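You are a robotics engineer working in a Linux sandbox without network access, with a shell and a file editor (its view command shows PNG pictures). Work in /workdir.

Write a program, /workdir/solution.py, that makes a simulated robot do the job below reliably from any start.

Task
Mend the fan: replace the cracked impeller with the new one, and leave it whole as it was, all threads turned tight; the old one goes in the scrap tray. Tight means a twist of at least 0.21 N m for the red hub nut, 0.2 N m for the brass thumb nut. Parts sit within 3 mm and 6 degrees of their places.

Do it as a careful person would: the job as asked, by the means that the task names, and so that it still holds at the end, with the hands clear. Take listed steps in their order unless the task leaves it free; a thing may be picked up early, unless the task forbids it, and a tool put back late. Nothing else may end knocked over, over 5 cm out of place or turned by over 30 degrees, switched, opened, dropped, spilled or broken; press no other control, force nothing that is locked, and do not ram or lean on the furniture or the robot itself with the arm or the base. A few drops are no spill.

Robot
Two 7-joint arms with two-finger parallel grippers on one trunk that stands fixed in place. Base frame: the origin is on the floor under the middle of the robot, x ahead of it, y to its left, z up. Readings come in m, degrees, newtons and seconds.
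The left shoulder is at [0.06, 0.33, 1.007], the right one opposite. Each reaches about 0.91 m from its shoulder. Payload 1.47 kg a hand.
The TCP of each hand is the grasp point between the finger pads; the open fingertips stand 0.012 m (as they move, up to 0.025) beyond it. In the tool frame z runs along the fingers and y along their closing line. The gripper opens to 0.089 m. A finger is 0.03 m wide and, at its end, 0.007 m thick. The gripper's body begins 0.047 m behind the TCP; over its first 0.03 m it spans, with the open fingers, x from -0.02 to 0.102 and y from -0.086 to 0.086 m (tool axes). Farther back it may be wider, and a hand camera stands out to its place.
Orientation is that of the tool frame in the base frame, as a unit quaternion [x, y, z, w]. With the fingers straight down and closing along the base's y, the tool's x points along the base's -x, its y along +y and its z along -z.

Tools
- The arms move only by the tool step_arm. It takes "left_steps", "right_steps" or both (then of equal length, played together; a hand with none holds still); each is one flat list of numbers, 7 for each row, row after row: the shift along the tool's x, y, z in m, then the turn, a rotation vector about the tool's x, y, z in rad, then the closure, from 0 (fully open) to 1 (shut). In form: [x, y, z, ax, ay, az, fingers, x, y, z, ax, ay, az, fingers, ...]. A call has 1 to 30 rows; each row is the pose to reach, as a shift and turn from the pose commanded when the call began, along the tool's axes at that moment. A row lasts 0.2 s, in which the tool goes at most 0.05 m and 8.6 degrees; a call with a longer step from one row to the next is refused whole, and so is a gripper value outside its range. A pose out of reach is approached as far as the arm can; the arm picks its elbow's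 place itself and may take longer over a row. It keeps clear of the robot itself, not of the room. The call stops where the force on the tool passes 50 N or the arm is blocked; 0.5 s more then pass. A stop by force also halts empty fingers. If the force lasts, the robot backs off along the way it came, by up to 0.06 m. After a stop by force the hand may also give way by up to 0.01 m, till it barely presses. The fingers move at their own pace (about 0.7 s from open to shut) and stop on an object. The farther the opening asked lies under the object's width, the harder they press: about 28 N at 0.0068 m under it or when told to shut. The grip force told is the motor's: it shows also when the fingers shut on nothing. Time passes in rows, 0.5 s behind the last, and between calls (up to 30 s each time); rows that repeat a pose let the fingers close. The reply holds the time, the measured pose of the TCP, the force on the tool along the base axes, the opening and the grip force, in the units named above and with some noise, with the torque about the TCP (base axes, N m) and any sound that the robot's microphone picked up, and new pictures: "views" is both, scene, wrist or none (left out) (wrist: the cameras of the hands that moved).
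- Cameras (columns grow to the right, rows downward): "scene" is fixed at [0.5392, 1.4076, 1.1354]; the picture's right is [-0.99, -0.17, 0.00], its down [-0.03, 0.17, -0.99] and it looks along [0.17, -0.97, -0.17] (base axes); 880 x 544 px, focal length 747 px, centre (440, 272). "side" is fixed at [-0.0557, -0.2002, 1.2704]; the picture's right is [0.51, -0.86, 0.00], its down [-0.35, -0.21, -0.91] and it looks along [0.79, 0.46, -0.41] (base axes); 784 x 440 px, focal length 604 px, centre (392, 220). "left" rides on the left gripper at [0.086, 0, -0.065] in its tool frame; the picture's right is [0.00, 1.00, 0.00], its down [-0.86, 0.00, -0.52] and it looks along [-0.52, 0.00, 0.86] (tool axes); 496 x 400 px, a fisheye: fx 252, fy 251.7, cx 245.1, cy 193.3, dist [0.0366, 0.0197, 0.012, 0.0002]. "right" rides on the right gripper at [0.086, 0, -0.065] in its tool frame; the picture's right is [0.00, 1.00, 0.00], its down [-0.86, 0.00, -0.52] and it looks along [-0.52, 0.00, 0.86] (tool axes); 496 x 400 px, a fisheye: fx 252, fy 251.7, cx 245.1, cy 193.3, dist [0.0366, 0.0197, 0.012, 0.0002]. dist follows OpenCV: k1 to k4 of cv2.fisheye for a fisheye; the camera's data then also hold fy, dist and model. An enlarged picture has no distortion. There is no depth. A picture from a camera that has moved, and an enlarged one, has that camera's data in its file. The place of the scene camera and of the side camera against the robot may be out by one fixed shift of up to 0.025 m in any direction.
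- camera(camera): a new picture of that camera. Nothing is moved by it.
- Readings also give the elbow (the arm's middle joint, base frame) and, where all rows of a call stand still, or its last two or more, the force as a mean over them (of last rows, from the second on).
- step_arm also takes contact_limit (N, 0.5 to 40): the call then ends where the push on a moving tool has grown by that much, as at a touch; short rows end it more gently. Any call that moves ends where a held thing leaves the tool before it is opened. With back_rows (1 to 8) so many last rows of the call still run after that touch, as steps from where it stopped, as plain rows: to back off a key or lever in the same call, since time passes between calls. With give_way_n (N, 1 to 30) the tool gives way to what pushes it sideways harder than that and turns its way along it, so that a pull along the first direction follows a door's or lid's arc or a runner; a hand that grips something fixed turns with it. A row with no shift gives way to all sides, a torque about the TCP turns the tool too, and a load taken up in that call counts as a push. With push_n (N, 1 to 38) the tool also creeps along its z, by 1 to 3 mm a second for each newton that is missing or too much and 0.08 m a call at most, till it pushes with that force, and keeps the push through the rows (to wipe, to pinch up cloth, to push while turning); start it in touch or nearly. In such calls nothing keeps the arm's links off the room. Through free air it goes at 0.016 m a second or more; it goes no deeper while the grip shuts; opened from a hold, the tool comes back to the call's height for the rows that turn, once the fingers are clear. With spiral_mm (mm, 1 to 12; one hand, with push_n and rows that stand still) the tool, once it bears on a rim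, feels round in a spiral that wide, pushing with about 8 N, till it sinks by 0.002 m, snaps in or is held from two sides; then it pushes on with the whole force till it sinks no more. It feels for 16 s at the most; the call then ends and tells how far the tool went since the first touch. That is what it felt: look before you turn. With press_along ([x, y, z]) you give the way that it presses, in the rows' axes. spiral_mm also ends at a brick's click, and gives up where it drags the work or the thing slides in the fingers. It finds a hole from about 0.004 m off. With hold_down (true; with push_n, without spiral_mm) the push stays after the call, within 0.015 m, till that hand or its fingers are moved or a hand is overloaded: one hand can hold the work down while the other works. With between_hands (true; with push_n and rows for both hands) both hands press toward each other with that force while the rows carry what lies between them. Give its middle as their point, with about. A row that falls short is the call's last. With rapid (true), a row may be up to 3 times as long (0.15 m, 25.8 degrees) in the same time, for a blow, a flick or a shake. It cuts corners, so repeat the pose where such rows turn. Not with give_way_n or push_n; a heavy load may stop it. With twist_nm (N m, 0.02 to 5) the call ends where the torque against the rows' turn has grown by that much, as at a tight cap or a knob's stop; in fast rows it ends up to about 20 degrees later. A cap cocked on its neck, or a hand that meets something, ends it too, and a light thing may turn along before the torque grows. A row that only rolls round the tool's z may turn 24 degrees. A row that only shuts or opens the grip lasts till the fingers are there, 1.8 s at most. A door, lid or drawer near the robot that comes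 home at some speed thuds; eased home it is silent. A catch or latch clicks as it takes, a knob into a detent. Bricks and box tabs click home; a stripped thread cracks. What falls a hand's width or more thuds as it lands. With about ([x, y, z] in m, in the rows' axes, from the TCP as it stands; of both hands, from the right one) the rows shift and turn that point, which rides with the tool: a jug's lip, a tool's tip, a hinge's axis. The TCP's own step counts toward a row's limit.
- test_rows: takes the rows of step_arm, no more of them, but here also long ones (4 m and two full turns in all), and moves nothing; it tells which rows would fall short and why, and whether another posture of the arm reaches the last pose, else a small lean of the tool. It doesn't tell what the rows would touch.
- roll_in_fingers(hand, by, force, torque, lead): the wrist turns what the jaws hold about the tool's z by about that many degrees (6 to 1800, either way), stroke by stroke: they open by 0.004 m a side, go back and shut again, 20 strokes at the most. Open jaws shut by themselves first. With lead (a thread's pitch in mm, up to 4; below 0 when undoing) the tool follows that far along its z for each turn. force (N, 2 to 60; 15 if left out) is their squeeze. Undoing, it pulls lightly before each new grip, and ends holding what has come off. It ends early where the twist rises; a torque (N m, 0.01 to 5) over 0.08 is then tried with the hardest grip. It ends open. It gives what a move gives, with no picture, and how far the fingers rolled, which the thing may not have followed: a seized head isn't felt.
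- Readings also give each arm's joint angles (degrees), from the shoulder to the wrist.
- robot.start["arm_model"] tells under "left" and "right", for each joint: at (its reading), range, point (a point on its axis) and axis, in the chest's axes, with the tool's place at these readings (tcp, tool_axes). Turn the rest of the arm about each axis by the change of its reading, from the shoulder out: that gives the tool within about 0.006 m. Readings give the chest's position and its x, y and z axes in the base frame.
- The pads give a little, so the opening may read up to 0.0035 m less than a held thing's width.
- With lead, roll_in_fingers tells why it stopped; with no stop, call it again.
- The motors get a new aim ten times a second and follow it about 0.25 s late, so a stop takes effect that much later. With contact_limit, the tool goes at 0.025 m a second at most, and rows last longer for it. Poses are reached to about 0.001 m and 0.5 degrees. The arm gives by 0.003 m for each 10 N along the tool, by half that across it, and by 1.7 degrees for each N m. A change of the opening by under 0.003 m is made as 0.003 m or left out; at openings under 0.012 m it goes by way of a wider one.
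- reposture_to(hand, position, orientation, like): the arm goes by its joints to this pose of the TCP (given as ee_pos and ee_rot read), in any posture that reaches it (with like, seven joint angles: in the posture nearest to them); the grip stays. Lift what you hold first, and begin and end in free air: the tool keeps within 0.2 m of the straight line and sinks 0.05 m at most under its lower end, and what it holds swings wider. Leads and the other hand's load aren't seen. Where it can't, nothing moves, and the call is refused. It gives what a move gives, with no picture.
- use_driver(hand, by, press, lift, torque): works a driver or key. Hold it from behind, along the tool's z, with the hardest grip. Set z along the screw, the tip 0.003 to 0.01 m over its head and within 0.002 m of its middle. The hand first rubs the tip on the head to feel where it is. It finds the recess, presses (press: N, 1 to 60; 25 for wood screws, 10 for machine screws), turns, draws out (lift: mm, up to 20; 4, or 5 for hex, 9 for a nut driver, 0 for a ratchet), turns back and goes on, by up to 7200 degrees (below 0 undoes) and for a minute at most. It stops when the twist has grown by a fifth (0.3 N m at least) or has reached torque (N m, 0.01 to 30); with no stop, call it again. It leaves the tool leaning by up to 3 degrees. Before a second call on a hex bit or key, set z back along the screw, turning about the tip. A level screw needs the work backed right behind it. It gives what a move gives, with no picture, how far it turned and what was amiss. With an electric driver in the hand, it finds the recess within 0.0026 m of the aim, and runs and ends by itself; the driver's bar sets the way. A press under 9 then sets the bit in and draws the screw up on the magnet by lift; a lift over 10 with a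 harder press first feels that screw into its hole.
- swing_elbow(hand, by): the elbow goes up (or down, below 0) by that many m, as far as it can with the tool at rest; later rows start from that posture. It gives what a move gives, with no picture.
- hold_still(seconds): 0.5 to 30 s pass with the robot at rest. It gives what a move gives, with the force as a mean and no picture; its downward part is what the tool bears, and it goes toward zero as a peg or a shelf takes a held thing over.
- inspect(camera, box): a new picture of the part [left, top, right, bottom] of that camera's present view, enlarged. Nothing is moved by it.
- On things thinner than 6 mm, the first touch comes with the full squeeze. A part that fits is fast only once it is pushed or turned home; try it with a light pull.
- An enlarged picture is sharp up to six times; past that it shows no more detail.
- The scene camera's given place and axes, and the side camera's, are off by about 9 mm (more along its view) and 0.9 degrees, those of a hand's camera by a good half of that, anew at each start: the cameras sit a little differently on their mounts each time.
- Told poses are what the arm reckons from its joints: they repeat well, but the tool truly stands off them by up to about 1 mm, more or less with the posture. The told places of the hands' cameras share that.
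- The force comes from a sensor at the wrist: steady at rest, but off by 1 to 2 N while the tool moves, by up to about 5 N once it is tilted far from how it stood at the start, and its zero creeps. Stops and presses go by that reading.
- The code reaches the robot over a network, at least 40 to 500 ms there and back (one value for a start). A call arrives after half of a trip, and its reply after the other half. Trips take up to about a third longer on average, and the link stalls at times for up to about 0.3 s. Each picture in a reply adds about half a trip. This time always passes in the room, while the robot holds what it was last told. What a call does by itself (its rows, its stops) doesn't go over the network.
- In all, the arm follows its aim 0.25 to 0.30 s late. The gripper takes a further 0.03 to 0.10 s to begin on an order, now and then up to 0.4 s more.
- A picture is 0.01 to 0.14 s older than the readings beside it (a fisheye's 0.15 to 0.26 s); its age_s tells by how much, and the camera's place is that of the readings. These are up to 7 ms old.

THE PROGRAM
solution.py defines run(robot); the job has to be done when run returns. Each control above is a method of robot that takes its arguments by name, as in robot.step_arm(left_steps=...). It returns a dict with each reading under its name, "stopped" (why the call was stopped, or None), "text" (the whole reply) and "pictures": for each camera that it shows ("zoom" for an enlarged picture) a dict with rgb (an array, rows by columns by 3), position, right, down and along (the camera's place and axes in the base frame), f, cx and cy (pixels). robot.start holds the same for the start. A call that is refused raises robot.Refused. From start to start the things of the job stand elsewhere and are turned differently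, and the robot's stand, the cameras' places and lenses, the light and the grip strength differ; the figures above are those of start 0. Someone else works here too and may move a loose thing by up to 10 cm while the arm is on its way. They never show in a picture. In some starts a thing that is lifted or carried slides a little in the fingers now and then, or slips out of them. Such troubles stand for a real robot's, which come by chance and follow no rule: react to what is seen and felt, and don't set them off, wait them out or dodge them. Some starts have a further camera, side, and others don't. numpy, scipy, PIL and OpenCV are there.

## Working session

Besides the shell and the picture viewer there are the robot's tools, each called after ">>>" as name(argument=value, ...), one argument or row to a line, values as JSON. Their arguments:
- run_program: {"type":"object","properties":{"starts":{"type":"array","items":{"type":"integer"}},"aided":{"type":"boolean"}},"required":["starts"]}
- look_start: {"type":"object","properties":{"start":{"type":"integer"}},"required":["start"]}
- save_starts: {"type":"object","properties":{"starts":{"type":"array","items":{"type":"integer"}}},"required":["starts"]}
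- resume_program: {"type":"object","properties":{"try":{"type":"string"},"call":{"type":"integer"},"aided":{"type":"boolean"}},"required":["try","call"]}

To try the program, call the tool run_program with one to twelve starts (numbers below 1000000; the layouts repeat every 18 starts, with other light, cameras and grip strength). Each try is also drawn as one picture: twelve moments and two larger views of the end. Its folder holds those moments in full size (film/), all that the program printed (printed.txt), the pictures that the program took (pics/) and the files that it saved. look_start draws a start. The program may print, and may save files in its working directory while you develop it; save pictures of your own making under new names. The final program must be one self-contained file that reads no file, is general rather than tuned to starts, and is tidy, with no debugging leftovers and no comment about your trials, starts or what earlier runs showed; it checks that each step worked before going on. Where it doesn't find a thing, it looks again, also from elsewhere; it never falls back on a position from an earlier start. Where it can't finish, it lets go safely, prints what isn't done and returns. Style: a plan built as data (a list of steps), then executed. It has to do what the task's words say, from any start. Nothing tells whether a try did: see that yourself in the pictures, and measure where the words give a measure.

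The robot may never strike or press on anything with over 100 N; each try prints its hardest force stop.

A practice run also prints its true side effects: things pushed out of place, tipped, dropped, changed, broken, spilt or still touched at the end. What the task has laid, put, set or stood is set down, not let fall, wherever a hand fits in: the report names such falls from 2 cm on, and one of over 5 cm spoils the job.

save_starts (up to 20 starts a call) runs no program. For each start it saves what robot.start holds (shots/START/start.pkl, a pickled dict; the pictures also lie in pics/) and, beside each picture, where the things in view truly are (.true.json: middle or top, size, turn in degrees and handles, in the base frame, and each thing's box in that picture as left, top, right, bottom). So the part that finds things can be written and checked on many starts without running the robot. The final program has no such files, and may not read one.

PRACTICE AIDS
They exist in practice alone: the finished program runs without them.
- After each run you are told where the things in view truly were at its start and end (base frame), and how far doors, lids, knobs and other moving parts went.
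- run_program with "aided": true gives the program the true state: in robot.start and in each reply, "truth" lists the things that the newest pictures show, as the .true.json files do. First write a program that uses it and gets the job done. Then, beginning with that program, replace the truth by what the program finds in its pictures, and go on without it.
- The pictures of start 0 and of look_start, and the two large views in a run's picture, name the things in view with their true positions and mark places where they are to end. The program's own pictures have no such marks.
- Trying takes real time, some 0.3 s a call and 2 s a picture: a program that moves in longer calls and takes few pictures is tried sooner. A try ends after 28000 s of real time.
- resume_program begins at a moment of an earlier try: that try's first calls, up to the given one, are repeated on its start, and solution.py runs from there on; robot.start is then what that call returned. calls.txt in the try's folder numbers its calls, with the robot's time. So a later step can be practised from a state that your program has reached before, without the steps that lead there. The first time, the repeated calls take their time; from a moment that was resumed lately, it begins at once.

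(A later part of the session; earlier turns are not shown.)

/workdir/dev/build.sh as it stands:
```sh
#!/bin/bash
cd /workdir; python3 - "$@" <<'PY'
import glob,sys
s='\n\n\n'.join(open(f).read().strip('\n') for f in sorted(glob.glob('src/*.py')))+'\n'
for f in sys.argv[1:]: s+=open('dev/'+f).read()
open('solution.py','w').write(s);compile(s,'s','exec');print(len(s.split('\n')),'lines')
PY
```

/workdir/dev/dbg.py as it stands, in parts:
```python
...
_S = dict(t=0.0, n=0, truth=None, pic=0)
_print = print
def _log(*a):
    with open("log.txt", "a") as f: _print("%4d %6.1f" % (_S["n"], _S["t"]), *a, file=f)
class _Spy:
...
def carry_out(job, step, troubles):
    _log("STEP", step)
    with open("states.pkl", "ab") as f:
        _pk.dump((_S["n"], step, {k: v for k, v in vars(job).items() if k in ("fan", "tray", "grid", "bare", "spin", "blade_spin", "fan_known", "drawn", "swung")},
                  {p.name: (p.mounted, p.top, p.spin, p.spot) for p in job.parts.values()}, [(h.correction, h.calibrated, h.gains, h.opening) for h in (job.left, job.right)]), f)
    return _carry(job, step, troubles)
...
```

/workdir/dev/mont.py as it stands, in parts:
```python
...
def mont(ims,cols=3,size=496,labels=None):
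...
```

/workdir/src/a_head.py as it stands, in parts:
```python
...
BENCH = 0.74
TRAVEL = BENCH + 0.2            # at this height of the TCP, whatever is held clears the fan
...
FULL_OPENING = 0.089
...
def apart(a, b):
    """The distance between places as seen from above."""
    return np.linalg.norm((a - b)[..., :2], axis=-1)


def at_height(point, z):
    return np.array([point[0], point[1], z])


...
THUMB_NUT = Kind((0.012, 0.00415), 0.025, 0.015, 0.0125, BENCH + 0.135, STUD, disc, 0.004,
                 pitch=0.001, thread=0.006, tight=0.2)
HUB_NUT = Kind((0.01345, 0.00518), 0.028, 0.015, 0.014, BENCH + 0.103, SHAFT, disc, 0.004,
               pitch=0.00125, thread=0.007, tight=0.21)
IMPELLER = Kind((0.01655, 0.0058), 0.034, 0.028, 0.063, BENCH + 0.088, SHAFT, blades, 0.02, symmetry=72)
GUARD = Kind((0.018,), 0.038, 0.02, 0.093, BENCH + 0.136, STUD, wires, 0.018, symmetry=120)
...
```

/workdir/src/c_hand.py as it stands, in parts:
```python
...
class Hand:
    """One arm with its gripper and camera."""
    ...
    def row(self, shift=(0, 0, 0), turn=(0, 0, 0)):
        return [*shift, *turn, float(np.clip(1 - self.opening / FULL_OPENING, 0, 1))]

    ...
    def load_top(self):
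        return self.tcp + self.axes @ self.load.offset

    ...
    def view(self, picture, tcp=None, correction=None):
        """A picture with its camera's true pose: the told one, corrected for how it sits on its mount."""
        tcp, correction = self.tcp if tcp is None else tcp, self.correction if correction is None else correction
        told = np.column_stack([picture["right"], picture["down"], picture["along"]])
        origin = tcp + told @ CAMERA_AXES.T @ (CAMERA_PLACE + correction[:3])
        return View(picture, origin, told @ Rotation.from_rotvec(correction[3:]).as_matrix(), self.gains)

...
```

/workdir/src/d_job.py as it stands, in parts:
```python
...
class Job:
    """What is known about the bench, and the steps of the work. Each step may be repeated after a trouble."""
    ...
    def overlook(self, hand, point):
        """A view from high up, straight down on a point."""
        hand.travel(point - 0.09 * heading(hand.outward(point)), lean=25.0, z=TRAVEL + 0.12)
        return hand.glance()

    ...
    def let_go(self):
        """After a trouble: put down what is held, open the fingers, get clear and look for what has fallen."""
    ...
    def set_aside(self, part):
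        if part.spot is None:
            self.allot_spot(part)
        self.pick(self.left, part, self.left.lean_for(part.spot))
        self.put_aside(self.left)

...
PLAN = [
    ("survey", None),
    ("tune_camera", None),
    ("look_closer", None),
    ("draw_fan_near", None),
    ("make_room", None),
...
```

```bash
cd /workdir && cat > dev/zone.py <<'E'

# ---- staged drops over the fan: the fingers open somewhere along the level part of a carry
_RNG = np.random.default_rng()
_ARM = dict(on=set(), job=None, chance=1.0)
_ZONE = {THUMB_NUT: (0.0, 0.15), HUB_NUT: (0.008, 0.14), IMPELLER: (0.008, 0.15), GUARD: (0.008, 0.18)}
_play = Hand.play
def _truths(hand, part):
    T = {}
    for cam in ("scene", hand.side):
        for t in hand.robot.camera(camera=cam).get("truth") or []:
            if "foot_top_z" in t: T[(t["name"], *t["centre"])] = t
    key = dict(guard="fan guard").get(part.name, "thumb nut" if "thumb" in part.name else part.name)
    fan = [t for t in T.values() if t["name"] == "fan motor"]
    return fan and fan[0]["centre"][:2], [(t["centre"][:2], t["foot_top_z"], t["tilt"]) for t in T.values() if key in t["name"]]
def _staged(self, rows, **feel):
    load, job = self.load, _ARM["job"]
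    if load and load.part.name in _ARM["on"] and not load.part.mounted and not feel and self.tcp[2] > TRAVEL - 0.01:
        R = np.array(rows, float)
        path = self.load_top() + R[:, :3] @ self.axes.T
        lo, hi = _ZONE[load.part.kind]
        if apart(path[-1], self.load_top()) > 0.02:
            full = np.vstack([np.zeros(7), R]); s = np.arange(len(full))
            fine = np.linspace(0, len(R), 400)
            F = np.column_stack([np.interp(fine, s, full[:, i]) for i in range(6)])
            P = self.load_top() + F[:, :3] @ self.axes.T
            ok = np.flatnonzero((apart(P, job.fan) > lo) & (apart(P, job.fan) < hi) & (apart(P, P[-1]) > 1e-4) & (apart(P, P[0]) > 0.006))
            if len(ok) and _RNG.random() < _ARM["chance"]:
                _ARM["on"].discard(load.part.name)
                at = fine[_RNG.choice(ok)]
                marks = np.r_[np.arange(at % 1, at - 0.5, 1), at, min(at + 0.5, len(R))]
                shut = self.row()[6]; self.opening = load.part.kind.width + 0.008
                new = [[np.interp(m, s, full[:, i]) for i in range(6)] + [shut if m < at + 0.01 else self.row()[6]] for m in marks]
                where = self.load_top() + self.axes @ np.array(new[-2][:3])
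                _play(self, new + [new[-1]])
                self.load, self.opening = None, 0.0
                _play(self, [self.row()] * 6)
                self.load = load
                fan, things = _truths(self, load.part)
                _log("STAGED", load.part.name, "from", where.round(3), "fan", fan, things)
                return _play(self, [self.row()])
    return _play(self, rows, **feel)
Hand.play = _staged
_jinit = Job.__init__
def _ji(self, robot): _jinit(self, robot); _ARM["job"] = self
Job.__init__ = _ji
def print(*a):
    _log("PRINT", *a)
    if str(a[0]).startswith(("Not done", "The fan is", "Traceback")) or "Error" in str(a[0]): _print(str(a[0])[:600] if "Error" in str(a[0]) else str(a[0])[:60])
def _record(job, part):
    hand = job.left; hand.load = None; hand.opening = FULL_OPENING
    level, views = at_height(part.top, BENCH + 0.06), []
    for shift in ((0, 0, 0), (-0.06, 0.12, 0), (-0.06, -0.12, 0), (0.08, 0, 0)):
        v = job.overlook(hand, level + shift); views.append((v.picture, v.origin, v.axes, hand.gains))
    with open("drops.pkl", "ab") as f: _pk.dump(dict(name=part.name, last=part.top, fan=job.fan, spin=job.spin, views=views, truth=_truths(hand, part), n=_S["n"]), f)
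E
cat > dev/zone1.py <<'E'

def _main(robot):
    job = Job(robot); T = (Trouble, robot.Refused)
    for step in PLAN[:5]: carry_out(job, step, T)
    for part in (*job.nuts, job.guard):
        if part.kind.thread: carry_out(job, ("unscrew", part.name), T)
        _ARM["on"].add(part.name)
        try: job.set_aside(part)
        except Trouble: 
            if part.fallen: _record(job, part); part.fallen = False
            else: job.let_go()
def run(robot):
    try: _main(_Spy(robot))
    except Exception: _print(_tb.format_exc()[-400:])
E
dev/build.sh dbg.py zone.py zone1.py
```

```text
1371 lines
```

>>> run_program(
  starts=[0,1,2,4,5,7,8,12,13,14,15,16],
  aided=true,
)

```text
start 0: the program ran to its end; ended at 411 s after 205 calls; force stops 0; side effects: none; picture: runs/034_start0/film.png
truly, at the start (base frame, m): fan motor middle [0.667, 0.301, 0.806], turned -47.0 degrees; new impeller middle [0.599, 0.026, 0.754], turned -100.0 degrees; fan guard middle [0.673, 0.307, 0.866], turned -47.0 degrees; red hub nut middle [0.667, 0.301, 0.835], turned -47.0 degrees; brass thumb nut middle [0.729, 0.358, 0.867], turned -47.0 degrees; brass thumb nut middle [0.587, 0.326, 0.867], turned -47.0 degrees; brass thumb nut middle [0.685, 0.219, 0.867], turned -47.0 degrees; cracked impeller middle [0.667, 0.301, 0.814], turned -47.0 degrees; scrap top [0.786, -0.045, 0.744], turned -90.0 degrees; scrap tray middle [0.786, -0.045, 0.755], turned -90.0 degrees
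truly, at the end (base frame, m):

start 1: the program ran to its end; ended at 483 s after 221 calls; force stops 0; side effects: cf nut was dropped, not set down; cf nut was dropped, not set down; cf nut was dropped, not set down; picture: runs/034_start1/film.png
truly, at the start (base frame, m): fan motor middle [0.689, 0.177, 0.806], turned -103.0 degrees; new impeller middle [0.546, -0.194, 0.754], turned -110.0 degrees; fan guard middle [0.697, 0.175, 0.866], turned -103.0 degrees; red hub nut middle [0.689, 0.177, 0.835], turned -103.0 degrees; brass thumb nut middle [0.771, 0.158, 0.867], turned -103.0 degrees; brass thumb nut middle [0.664, 0.257, 0.867], turned -103.0 degrees; brass thumb nut middle [0.632, 0.115, 0.867], turned -103.0 degrees; cracked impeller middle [0.689, 0.177, 0.814], turned -103.0 degrees; scrap top [0.736, -0.145, 0.744], turned -90.0 degrees; scrap tray middle [0.736, -0.145, 0.755], turned -90.0 degrees
truly, at the end (base frame, m): fan motor middle [0.629, 0.182, 0.806], turned -102.0 degrees; new impeller middle [0.546, -0.194, 0.754], turned -110.0 degrees; fan guard middle [0.698, 0.37, 0.75], turned 47.0 degrees; red hub nut middle [0.629, 0.182, 0.835], turned -102.0 degrees; brass thumb nut middle [0.616, 0.035, 0.753], turned -149.0 degrees; brass thumb nut middle [0.603, 0.335, 0.747], turned -10.0 degrees; brass thumb nut middle [0.583, 0.016, 0.747], turned 156.0 degrees; cracked impeller middle [0.629, 0.183, 0.814], turned -102.0 degrees; scrap top [0.736, -0.145, 0.744], turned -90.0 degrees; leaflet middle [0.951, 0.215, 0.873], turned -87.0 degrees; yellow lead middle [0.582, -0.54, 0.743]; yellow plug middle [0.71, -0.51, 0.748], turned -90.0 degrees; yellow plug middle [0.71, -0.57, 0.748], turned -90.0 degrees

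start 2: the program ran to its end; ended at 389 s after 208 calls; force stops 0; side effects: none; picture: runs/034_start2/film.png
truly, at the start (base frame, m): fan motor middle [0.63, 0.061, 0.806], turned -137.0 degrees; new impeller middle [0.492, -0.209, 0.754], turned -5.0 degrees; fan guard middle [0.636, 0.054, 0.866], turned -137.0 degrees; red hub nut middle [0.63, 0.061, 0.835], turned -137.0 degrees; brass thumb nut middle [0.688, -0.001, 0.867], turned -137.0 degrees; brass thumb nut middle [0.655, 0.141, 0.867], turned -137.0 degrees; brass thumb nut middle [0.548, 0.042, 0.867], turned -137.0 degrees; cracked impeller middle [0.63, 0.061, 0.814], turned -137.0 degrees; scrap top [0.686, -0.245, 0.744], turned -90.0 degrees
truly, at the end (base frame, m):

start 4: the program ran to its end; ended at 495 s after 222 calls; force stops 0; side effects: cf nut was dropped, not set down; cf nut was dropped, not set down; cf nut was dropped, not set down; picture: runs/034_start4/film.png
truly, at the start (base frame, m): fan motor middle [0.704, 0.178, 0.806], turned -103.0 degrees; new impeller middle [0.488, 0.097, 0.754], turned 65.0 degrees; fan guard middle [0.713, 0.176, 0.866], turned -103.0 degrees; red hub nut middle [0.704, 0.178, 0.835], turned -103.0 degrees; brass thumb nut middle [0.786, 0.16, 0.867], turned -103.0 degrees; brass thumb nut middle [0.679, 0.258, 0.867], turned -103.0 degrees; brass thumb nut middle [0.647, 0.116, 0.867], turned -103.0 degrees; cracked impeller middle [0.704, 0.178, 0.814], turned -103.0 degrees; scrap top [0.578, -0.136, 0.744], turned 24.0 degrees; scrap tray middle [0.578, -0.136, 0.755], turned 24.0 degrees
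truly, at the end (base frame, m): fan motor middle [0.638, 0.232, 0.806], turned -100.0 degrees; new impeller middle [0.488, 0.097, 0.754], turned 65.0 degrees; fan guard middle [0.554, 0.43, 0.75], turned -174.0 degrees; red hub nut middle [0.638, 0.232, 0.835], turned -100.0 degrees; brass thumb nut middle [0.697, 0.406, 0.747], turned -47.0 degrees; brass thumb nut middle [0.675, 0.385, 0.747], turned -89.0 degrees; brass thumb nut middle [0.609, 0.06, 0.747], turned -6.0 degrees; cracked impeller middle [0.638, 0.232, 0.814], turned -100.0 degrees; scrap top [0.578, -0.136, 0.744], turned 24.0 degrees; yellow lead middle [0.532, -0.49, 0.743]; yellow plug middle [0.66, -0.52, 0.748], turned -90.0 degrees; yellow plug middle [0.66, -0.46, 0.748], turned -90.0 degrees

start 5: the program ran to its end; ended at 389 s after 208 calls; force stops 0; side effects: cf guard was dropped, not set down; cf nut was dropped, not set down; cf nut was dropped, not set down; cf nut was dropped, not set down; picture: runs/034_start5/film.png
truly, at the start (base frame, m): fan motor middle [0.515, 0.201, 0.806], turned -67.0 degrees; new impeller middle [0.369, -0.061, 0.754], turned 108.0 degrees; fan guard middle [0.524, 0.204, 0.866], turned -67.0 degrees; red hub nut middle [0.515, 0.201, 0.835], turned -67.0 degrees; brass thumb nut middle [0.593, 0.233, 0.867], turned -67.0 degrees; brass thumb nut middle [0.449, 0.252, 0.867], turned -67.0 degrees; brass thumb nut middle [0.505, 0.117, 0.867], turned -67.0 degrees; cracked impeller middle [0.515, 0.201, 0.814], turned -67.0 degrees; scrap top [0.586, -0.145, 0.744], turned -90.0 degrees; scrap tray middle [0.586, -0.145, 0.755], turned -90.0 degrees
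truly, at the end (base frame, m): fan motor middle [0.515, 0.201, 0.806], turned -67.0 degrees; new impeller middle [0.369, -0.061, 0.754], turned 108.0 degrees; fan guard middle [0.488, 0.331, 0.788], turned -19.0 degrees; red hub nut middle [0.515, 0.201, 0.835], turned -67.0 degrees; brass thumb nut middle [0.588, 0.069, 0.747], turned -84.0 degrees; brass thumb nut middle [0.506, 0.088, 0.752], turned 149.0 degrees; brass thumb nut middle [0.431, 0.094, 0.747], turned -107.0 degrees; cracked impeller middle [0.515, 0.201, 0.814], turned -67.0 degrees; scrap top [0.586, -0.145, 0.744], turned -90.0 degrees; yellow plug middle [0.56, -0.51, 0.748], turned -90.0 degrees; yellow lead middle [0.432, -0.54, 0.743]; yellow plug middle [0.56, -0.57, 0.748], turned -90.0 degrees

start 7: the program ran to its end; ended at 419 s after 221 calls; force stops 0; side effects: cf nut was dropped, not set down; cf guard was dropped, not set down; cf nut was dropped, not set down; cf nut was dropped, not set down; picture: runs/034_start7/film.png
truly, at the start (base frame, m): fan motor middle [0.654, 0.142, 0.806], turned -98.0 degrees; new impeller middle [0.541, -0.157, 0.754], turned 30.0 degrees; fan guard middle [0.663, 0.141, 0.866], turned -98.0 degrees; red hub nut middle [0.654, 0.142, 0.835], turned -98.0 degrees; brass thumb nut middle [0.737, 0.13, 0.867], turned -98.0 degrees; brass thumb nut middle [0.623, 0.22, 0.867], turned -98.0 degrees; brass thumb nut middle [0.602, 0.076, 0.867], turned -98.0 degrees; cracked impeller middle [0.654, 0.143, 0.814], turned -98.0 degrees; scrap top [0.736, -0.095, 0.744], turned -90.0 degrees
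truly, at the end (base frame, m): fan motor middle [0.62, 0.149, 0.806], turned -96.0 degrees; new impeller middle [0.541, -0.157, 0.754], turned 30.0 degrees; fan guard middle [0.543, 0.313, 0.75], turned 94.0 degrees; red hub nut middle [0.62, 0.149, 0.835], turned -96.0 degrees; brass thumb nut middle [0.718, 0.012, 0.747], turned 137.0 degrees; brass thumb nut middle [0.556, 0.283, 0.747], turned -15.0 degrees; brass thumb nut middle [0.626, 0.232, 0.753], turned 52.0 degrees; cracked impeller middle [0.62, 0.149, 0.814], turned -96.0 degrees; scrap top [0.737, -0.097, 0.744], turned -90.0 degrees; yellow lead middle [0.582, -0.49, 0.743]; yellow plug middle [0.71, -0.52, 0.748], turned -90.0 degrees; yellow plug middle [0.71, -0.46, 0.748], turned -90.0 degrees; leaflet middle [0.986, 0.142, 0.873], turned -83.0 degrees

start 8: the program ran to its end; ended at 530 s after 296 calls; force stops 0; side effects: none; picture: runs/034_start8/film.png
truly, at the start (base frame, m): fan motor middle [0.48, 0.031, 0.806], turned -109.0 degrees; new impeller middle [0.356, -0.231, 0.754], turned -58.0 degrees; fan guard middle [0.488, 0.029, 0.866], turned -109.0 degrees; red hub nut middle [0.48, 0.031, 0.835], turned -109.0 degrees; brass thumb nut middle [0.56, 0.004, 0.867], turned -109.0 degrees; brass thumb nut middle [0.464, 0.114, 0.867], turned -109.0 degrees; brass thumb nut middle [0.417, -0.024, 0.867], turned -109.0 degrees; cracked impeller middle [0.48, 0.032, 0.814], turned -109.0 degrees; scrap top [0.586, -0.195, 0.744], turned -90.0 degrees; scrap tray middle [0.586, -0.195, 0.755], turned -90.0 degrees; leaflet middle [0.75, 0.141, 0.873], turned -99.0 degrees
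truly, at the end (base frame, m):

start 12: the program ran to its end; ended at 424 s after 219 calls; force stops 0; side effects: cf nut was dropped, not set down; cf nut was dropped, not set down; cf guard was dropped, not set down; picture: runs/034_start12/film.png
truly, at the start (base frame, m): fan motor middle [0.69, 0.063, 0.806], turned -97.0 degrees; new impeller middle [0.537, -0.244, 0.754], turned -43.0 degrees; fan guard middle [0.699, 0.062, 0.866], turned -97.0 degrees; red hub nut middle [0.69, 0.063, 0.835], turned -97.0 degrees; brass thumb nut middle [0.773, 0.053, 0.867], turned -97.0 degrees; brass thumb nut middle [0.657, 0.14, 0.867], turned -97.0 degrees; brass thumb nut middle [0.64, -0.004, 0.867], turned -97.0 degrees; cracked impeller middle [0.69, 0.064, 0.814], turned -97.0 degrees; scrap top [0.736, -0.245, 0.744], turned -90.0 degrees; scrap tray middle [0.736, -0.245, 0.755], turned -90.0 degrees
truly, at the end (base frame, m): fan motor middle [0.607, 0.104, 0.806], turned -92.0 degrees; new impeller middle [0.537, -0.244, 0.754], turned -43.0 degrees; fan guard middle [0.665, 0.225, 0.787], turned -56.0 degrees; red hub nut middle [0.607, 0.104, 0.835], turned -92.0 degrees; brass thumb nut middle [0.685, 0.31, 0.747], turned -44.0 degrees; brass thumb nut middle [0.544, 0.312, 0.747], turned -22.0 degrees; brass thumb nut middle [0.588, 0.155, 0.759], turned 105.0 degrees; cracked impeller middle [0.607, 0.104, 0.814], turned -92.0 degrees; scrap top [0.736, -0.245, 0.744], turned -90.0 degrees; yellow lead middle [0.582, -0.64, 0.743]

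start 13: the program ran to its end; ended at 432 s after 240 calls; force stops 0; side effects: cf nut was dropped, not set down; cf nut was dropped, not set down; cf guard was dropped, not set down; picture: runs/034_start13/film.png
truly, at the start (base frame, m): fan motor middle [0.656, 0.119, 0.806], turned -65.0 degrees; new impeller middle [0.462, -0.161, 0.754], turned 65.0 degrees; fan guard middle [0.664, 0.122, 0.866], turned -65.0 degrees; red hub nut middle [0.656, 0.119, 0.835], turned -65.0 degrees; brass thumb nut middle [0.732, 0.154, 0.867], turned -65.0 degrees; brass thumb nut middle [0.587, 0.167, 0.867], turned -65.0 degrees; brass thumb nut middle [0.649, 0.035, 0.867], turned -65.0 degrees; cracked impeller middle [0.656, 0.119, 0.814], turned -65.0 degrees; scrap top [0.686, -0.245, 0.744], turned -90.0 degrees
truly, at the end (base frame, m): fan motor middle [0.629, 0.117, 0.806], turned -64.0 degrees; new impeller middle [0.462, -0.161, 0.754], turned 65.0 degrees; fan guard middle [0.652, 0.284, 0.753], turned -38.0 degrees; red hub nut middle [0.629, 0.117, 0.835], turned -63.0 degrees; brass thumb nut middle [0.737, 0.355, 0.747], turned -69.0 degrees; brass thumb nut middle [0.471, 0.158, 0.747], turned -9.0 degrees; brass thumb nut middle [0.485, 0.186, 0.747], turned 94.0 degrees; cracked impeller middle [0.629, 0.117, 0.814], turned -64.0 degrees; scrap top [0.686, -0.245, 0.744], turned -90.0 degrees; yellow lead middle [0.532, -0.64, 0.743]; yellow plug middle [0.66, -0.61, 0.748], turned -90.0 degrees

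start 14: the program ran to its end; ended at 393 s after 208 calls; force stops 0; side effects: cf guard was dropped, not set down; cf nut was dropped, not set down; cf nut was dropped, not set down; picture: runs/034_start14/film.png
truly, at the start (base frame, m): fan motor middle [0.616, 0.125, 0.806], turned -138.0 degrees; new impeller middle [0.507, -0.1, 0.754], turned -2.0 degrees; fan guard middle [0.621, 0.119, 0.866], turned -138.0 degrees; red hub nut middle [0.616, 0.125, 0.835], turned -138.0 degrees; brass thumb nut middle [0.672, 0.063, 0.867], turned -138.0 degrees; brass thumb nut middle [0.641, 0.205, 0.867], turned -138.0 degrees; brass thumb nut middle [0.533, 0.108, 0.867], turned -138.0 degrees; cracked impeller middle [0.616, 0.126, 0.814], turned -138.0 degrees; scrap top [0.461, -0.296, 0.744], turned -16.0 degrees; scrap tray middle [0.461, -0.296, 0.755], turned -16.0 degrees
truly, at the end (base frame, m): fan motor middle [0.615, 0.126, 0.806], turned -138.0 degrees; new impeller middle [0.506, -0.1, 0.754], turned 0.0 degrees; fan guard middle [0.521, 0.234, 0.79], turned -145.0 degrees; red hub nut middle [0.615, 0.126, 0.835], turned -138.0 degrees; brass thumb nut middle [0.372, 0.598, 0.753], turned 115.0 degrees; brass thumb nut middle [0.637, 0.24, 0.753], turned -68.0 degrees; brass thumb nut middle [0.456, -0.071, 0.755], turned 15.0 degrees; cracked impeller middle [0.616, 0.126, 0.814], turned -138.0 degrees; scrap top [0.461, -0.296, 0.744], turned -16.0 degrees; yellow lead middle [0.482, -0.64, 0.743]; yellow plug middle [0.61, -0.61, 0.748], turned -90.0 degrees; scrap tray middle [0.461, -0.296, 0.755], turned -16.0 degrees; yellow plug middle [0.61, -0.67, 0.748], turned -90.0 degrees; leaflet middle [0.886, 0.088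, 0.873], turned -91.0 degrees

start 15: the program ran to its end; ended at 371 s after 204 calls; force stops 0; side effects: cf nut was dropped, not set down; cf nut was dropped, not set down; cf nut was dropped, not set down; picture: runs/034_start15/film.png
truly, at the start (base frame, m): fan motor middle [0.626, 0.197, 0.806], turned -133.0 degrees; new impeller middle [0.478, -0.053, 0.754], turned 39.0 degrees; fan guard middle [0.632, 0.191, 0.866], turned -133.0 degrees; red hub nut middle [0.626, 0.197, 0.835], turned -133.0 degrees; brass thumb nut middle [0.687, 0.139, 0.867], turned -133.0 degrees; brass thumb nut middle [0.645, 0.278, 0.867], turned -133.0 degrees; brass thumb nut middle [0.545, 0.172, 0.867], turned -133.0 degrees; cracked impeller middle [0.626, 0.197, 0.814], turned -133.0 degrees; scrap top [0.686, -0.095, 0.744], turned -90.0 degrees; scrap tray middle [0.686, -0.095, 0.755], turned -90.0 degrees
truly, at the end (base frame, m): fan motor middle [0.625, 0.197, 0.806], turned -133.0 degrees; new impeller middle [0.478, -0.053, 0.754], turned 39.0 degrees; fan guard middle [0.631, 0.188, 0.877], turned -134.0 degrees; red hub nut middle [0.625, 0.197, 0.835], turned -133.0 degrees; brass thumb nut middle [0.619, 0.077, 0.753], turned -177.0 degrees; brass thumb nut middle [0.602, 0.241, 0.753], turned -143.0 degrees; brass thumb nut middle [0.498, 0.139, 0.747], turned -130.0 degrees; cracked impeller middle [0.626, 0.197, 0.814], turned -133.0 degrees; scrap top [0.686, -0.095, 0.744], turned -90.0 degrees; yellow lead middle [0.532, -0.49, 0.743]; yellow plug middle [0.66, -0.52, 0.748], turned -90.0 degrees; yellow plug middle [0.66, -0.46, 0.748], turned -90.0 degrees; leaflet middle [0.959, 0.129, 0.873], turned -97.0 degrees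; scrap tray middle [0.686, -0.095, 0.755], turned -90.0 degrees

start 16: the program ran to its end; ended at 410 s after 220 calls; force stops 0; side effects: cf nut on the floor; picture: runs/034_start16/film.png
truly, at the start (base frame, m): fan motor middle [0.626, 0.063, 0.806], turned -80.0 degrees; new impeller middle [0.43, -0.167, 0.754], turned 2.0 degrees; fan guard middle [0.634, 0.064, 0.866], turned -80.0 degrees; red hub nut middle [0.626, 0.063, 0.835], turned -80.0 degrees; brass thumb nut middle [0.708, 0.078, 0.867], turned -80.0 degrees; brass thumb nut middle [0.571, 0.127, 0.867], turned -80.0 degrees; brass thumb nut middle [0.597, -0.016, 0.867], turned -80.0 degrees; cracked impeller middle [0.626, 0.063, 0.814], turned -80.0 degrees; scrap top [0.636, -0.195, 0.744], turned -90.0 degrees
truly, at the end (base frame, m):
```

```bash
cd /workdir && dev/build.sh; cat > dev/zs.py <<'E'
import sys,glob,pickle,numpy as np
def load(run):
    out=[]
    for d in sorted(glob.glob(f'/workdir/runs/{run}_start*/drops.pkl')):
        with open(d,'rb') as f:
            while True:
                try: x=pickle.load(f);x['run']=d.split('/')[-2];out.append(x)
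                except EOFError: break
    return out
if __name__=='__main__':
  seen={}
  for x in sorted(load(sys.argv[1]),key=lambda x:('thumb' in x['name'] and 'thumb' or x['name'],x['run'],x['n'])):
    fan,T=x['truth'];r=lambda q:np.hypot(*(np.array(q[:2])-x['fan'][:2]))
    old=seen.setdefault((x['run'],'thumb' in x['name'] or x['name']),[])
    new=[t for t in T if t[1][0]<0.855 or abs(r(t[0])-0.084)>0.003 or 'thumb' not in x['name']]
    new=[t for t in new if not any(np.hypot(*np.subtract(t[0],o[0]))<0.004 for o in old)];old+=new
    print(x['run'][4:],x['n'],x['name'][:7],'r%.3f'%r(x['last']),[('r%.3f'%r(t[0]),t[1],t[2]) for t in new])
E
python3 dev/zs.py 034; grep -h STAGED runs/034*/log.txt | wc -l
```

```text
1240 lines
start0 205 guard r0.042 []
start1 221 guard r0.093 [('r0.200', [0.74, 0.76], 180)]
start12 219 guard r0.122 [('r0.133', [0.71, 0.864], 36)]
start13 240 guard r0.173 [('r0.170', [0.738, 0.769], 3)]
start14 208 guard r0.132 [('r0.145', [0.734, 0.846], 30)]
start15 204 guard r0.001 [('r0.012', [0.854, 0.901], 7)]
start16 220 guard r0.056 []
start4 222 guard r0.133 [('r0.216', [0.74, 0.76], 180)]
start5 208 guard r0.128 [('r0.134', [0.71, 0.865], 36)]
start7 221 guard r0.097 [('r0.181', [0.74, 0.76], 180)]
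start8 296 guard r0.073 []
start0 90 first t r0.050 [('r0.051', [0.86, 0.875], 1)]
start0 135 second  r0.099 [('r0.099', [0.746, 0.761], 0)]
start0 180 third t r0.132 []
start1 106 first t r0.106 [('r0.147', [0.735, 0.77], 90)]
start1 151 second  r0.115 [('r0.155', [0.74, 0.755], 0)]
start1 196 third t r0.121 [('r0.172', [0.74, 0.755], 180)]
start12 104 first t r0.068 [('r0.068', [0.86, 0.875], 0)]
start12 149 second  r0.096 [('r0.217', [0.74, 0.755], 0)]
start12 194 third t r0.106 [('r0.054', [0.74, 0.776], 90)]
start13 119 first t r0.061 [('r0.064', [0.86, 0.875], 0)]
start13 164 second  r0.077 [('r0.163', [0.74, 0.755], 0)]
start13 215 third t r0.102 [('r0.160', [0.74, 0.755], 180)]
start14 91 first t r0.049 [('r0.046', [0.86, 0.875], 1)]
start14 136 second  r0.117 [('r0.117', [0.746, 0.761], 0)]
start14 181 third t r0.082 [('r0.253', [0.743, 0.766], 165)]
start15 91 first t r0.122 [('r0.122', [0.746, 0.761], 0)]
start15 136 second  r0.127 [('r0.048', [0.746, 0.761], 180)]
start15 181 third t r0.124 [('r0.140', [0.74, 0.755], 0)]
start16 105 first t r0.073 [('r0.061', [0.86, 0.875], 1)]
start16 150 second  r0.082 [('r1.577', [0.0, 0.015], 0)]
start16 195 third t r0.041 [('r0.055', [0.86, 0.875], 1)]
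start2 107 first t r0.127 [('r0.236', [0.74, 0.755], 0)]
start2 152 second  r0.036 [('r0.037', [0.86, 0.875], 0)]
start2 197 third t r0.129 []
start4 107 first t r0.113 [('r0.185', [0.74, 0.755], 0)]
start4 152 second  r0.123 [('r0.158', [0.74, 0.755], 180)]
start4 197 third t r0.101 [('r0.174', [0.74, 0.755], 0)]
start5 92 first t r0.122 [('r0.150', [0.74, 0.755], 180)]
start5 137 second  r0.146 [('r0.112', [0.738, 0.766], 155)]
start5 182 third t r0.141 [('r0.136', [0.74, 0.755], 0)]
start7 106 first t r0.076 [('r0.169', [0.74, 0.755], 180)]
start7 151 second  r0.144 [('r0.150', [0.74, 0.755], 0)]
start7 196 third t r0.151 [('r0.086', [0.746, 0.761], 180)]
start8 89 first t r0.096 [('r0.081', [0.875, 0.89], 0)]
start8 224 second  r0.147 [('r0.111', [0.738, 0.765], 158)]
start8 269 third t r0.168 [('r0.124', [0.746, 0.761], 180)]
46
```

```bash
cd /workdir && cat dev/mont.py; python3 - <<'E'
import sys;sys.path.insert(0,'dev')
import zs,cv2,numpy as np
from mont import mont
D=[x for x in zs.load('034') if x['name']=='guard'];ims=[]
for x in D:
    im=cv2.cvtColor(x['views'][0][0]['rgb'],cv2.COLOR_RGB2BGR)[:260,118:378].copy();im=cv2.resize(im,None,fx=1.3,fy=1.3);cv2.putText(im,x['run'][4:],(5,20),0,.6,(0,255,0),2);ims.append(im)
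cv2.imwrite('dev/view.png',mont(ims,4,330))
E
```

```text
import sys,cv2,numpy as np
def mont(ims,cols=3,size=496,labels=None):
    out=[]
    for k,im in enumerate(ims):
        h,w=im.shape[:2];s=size/max(h,w);im=cv2.resize(im,(int(w*s),int(h*s)),interpolation=cv2.INTER_AREA if s<1 else cv2.INTER_CUBIC)
        t=np.zeros((size,size,3),np.uint8);t[:im.shape[0],:im.shape[1]]=im
        if labels: cv2.putText(t,str(labels[k]),(4,16),0,.5,(0,255,255),1)
        out.append(t)
    while len(out)%cols: out.append(np.zeros_like(out[0]))
    return np.vstack([np.hstack(out[i:i+cols]) for i in range(0,len(out),cols)])
if __name__=='__main__':
    fs=sys.argv[3:]
    cv2.imwrite('/workdir/dev/view.png',mont([cv2.imread(f) for f in fs],int(sys.argv[1]),int(sys.argv[2]),[f.split('/')[-1] for f in fs]))
```

View /workdir/dev/view.png

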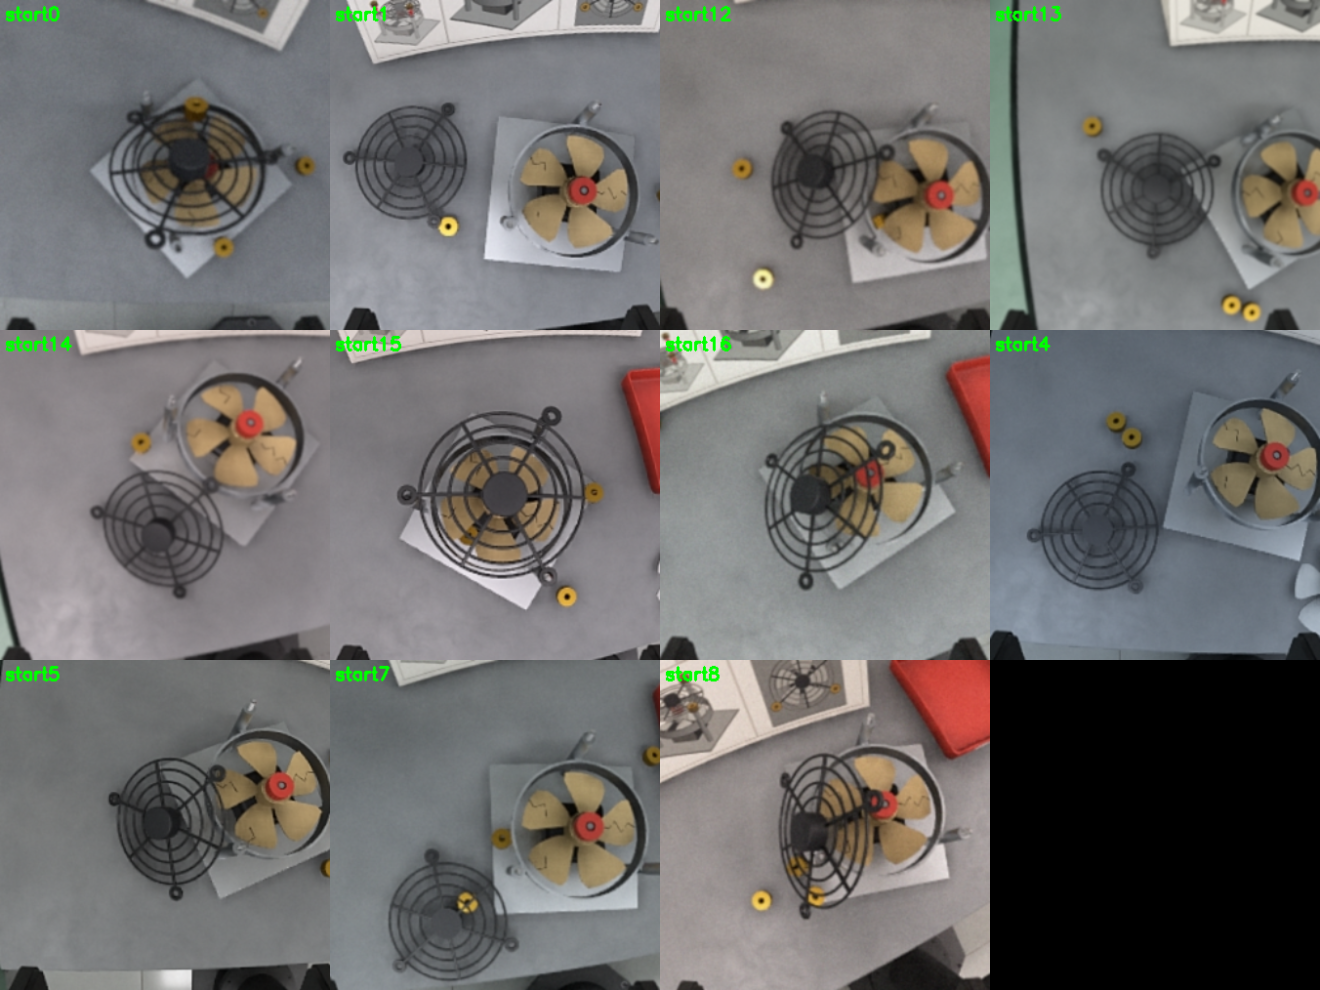

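```bash
cd /workdir && cat > dev/zone2.py <<'E'

def _main(robot):
    job = Job(robot); T = (Trouble, robot.Refused)
    for step in PLAN[:13]: carry_out(job, step, T)
    first = _RNG.random() < 0.5
    for part, action in ((job.hub_nut, job.set_aside), (job.cracked, job.scrap), (job.new, job.put_on)):
        if not (first and part is job.cracked): _ARM["on"].add(part.name)
        try: action(part)
        except Trouble:
            if part.fallen:
                _record(job, part); part.fallen = False
                if part.kind is IMPELLER: return
            else: job.let_go()
def run(robot):
    try: _main(_Spy(robot))
    except Exception: _print(_tb.format_exc()[-400:])
E
dev/build.sh dbg.py zone.py zone2.py
```

```text
1373 lines
```

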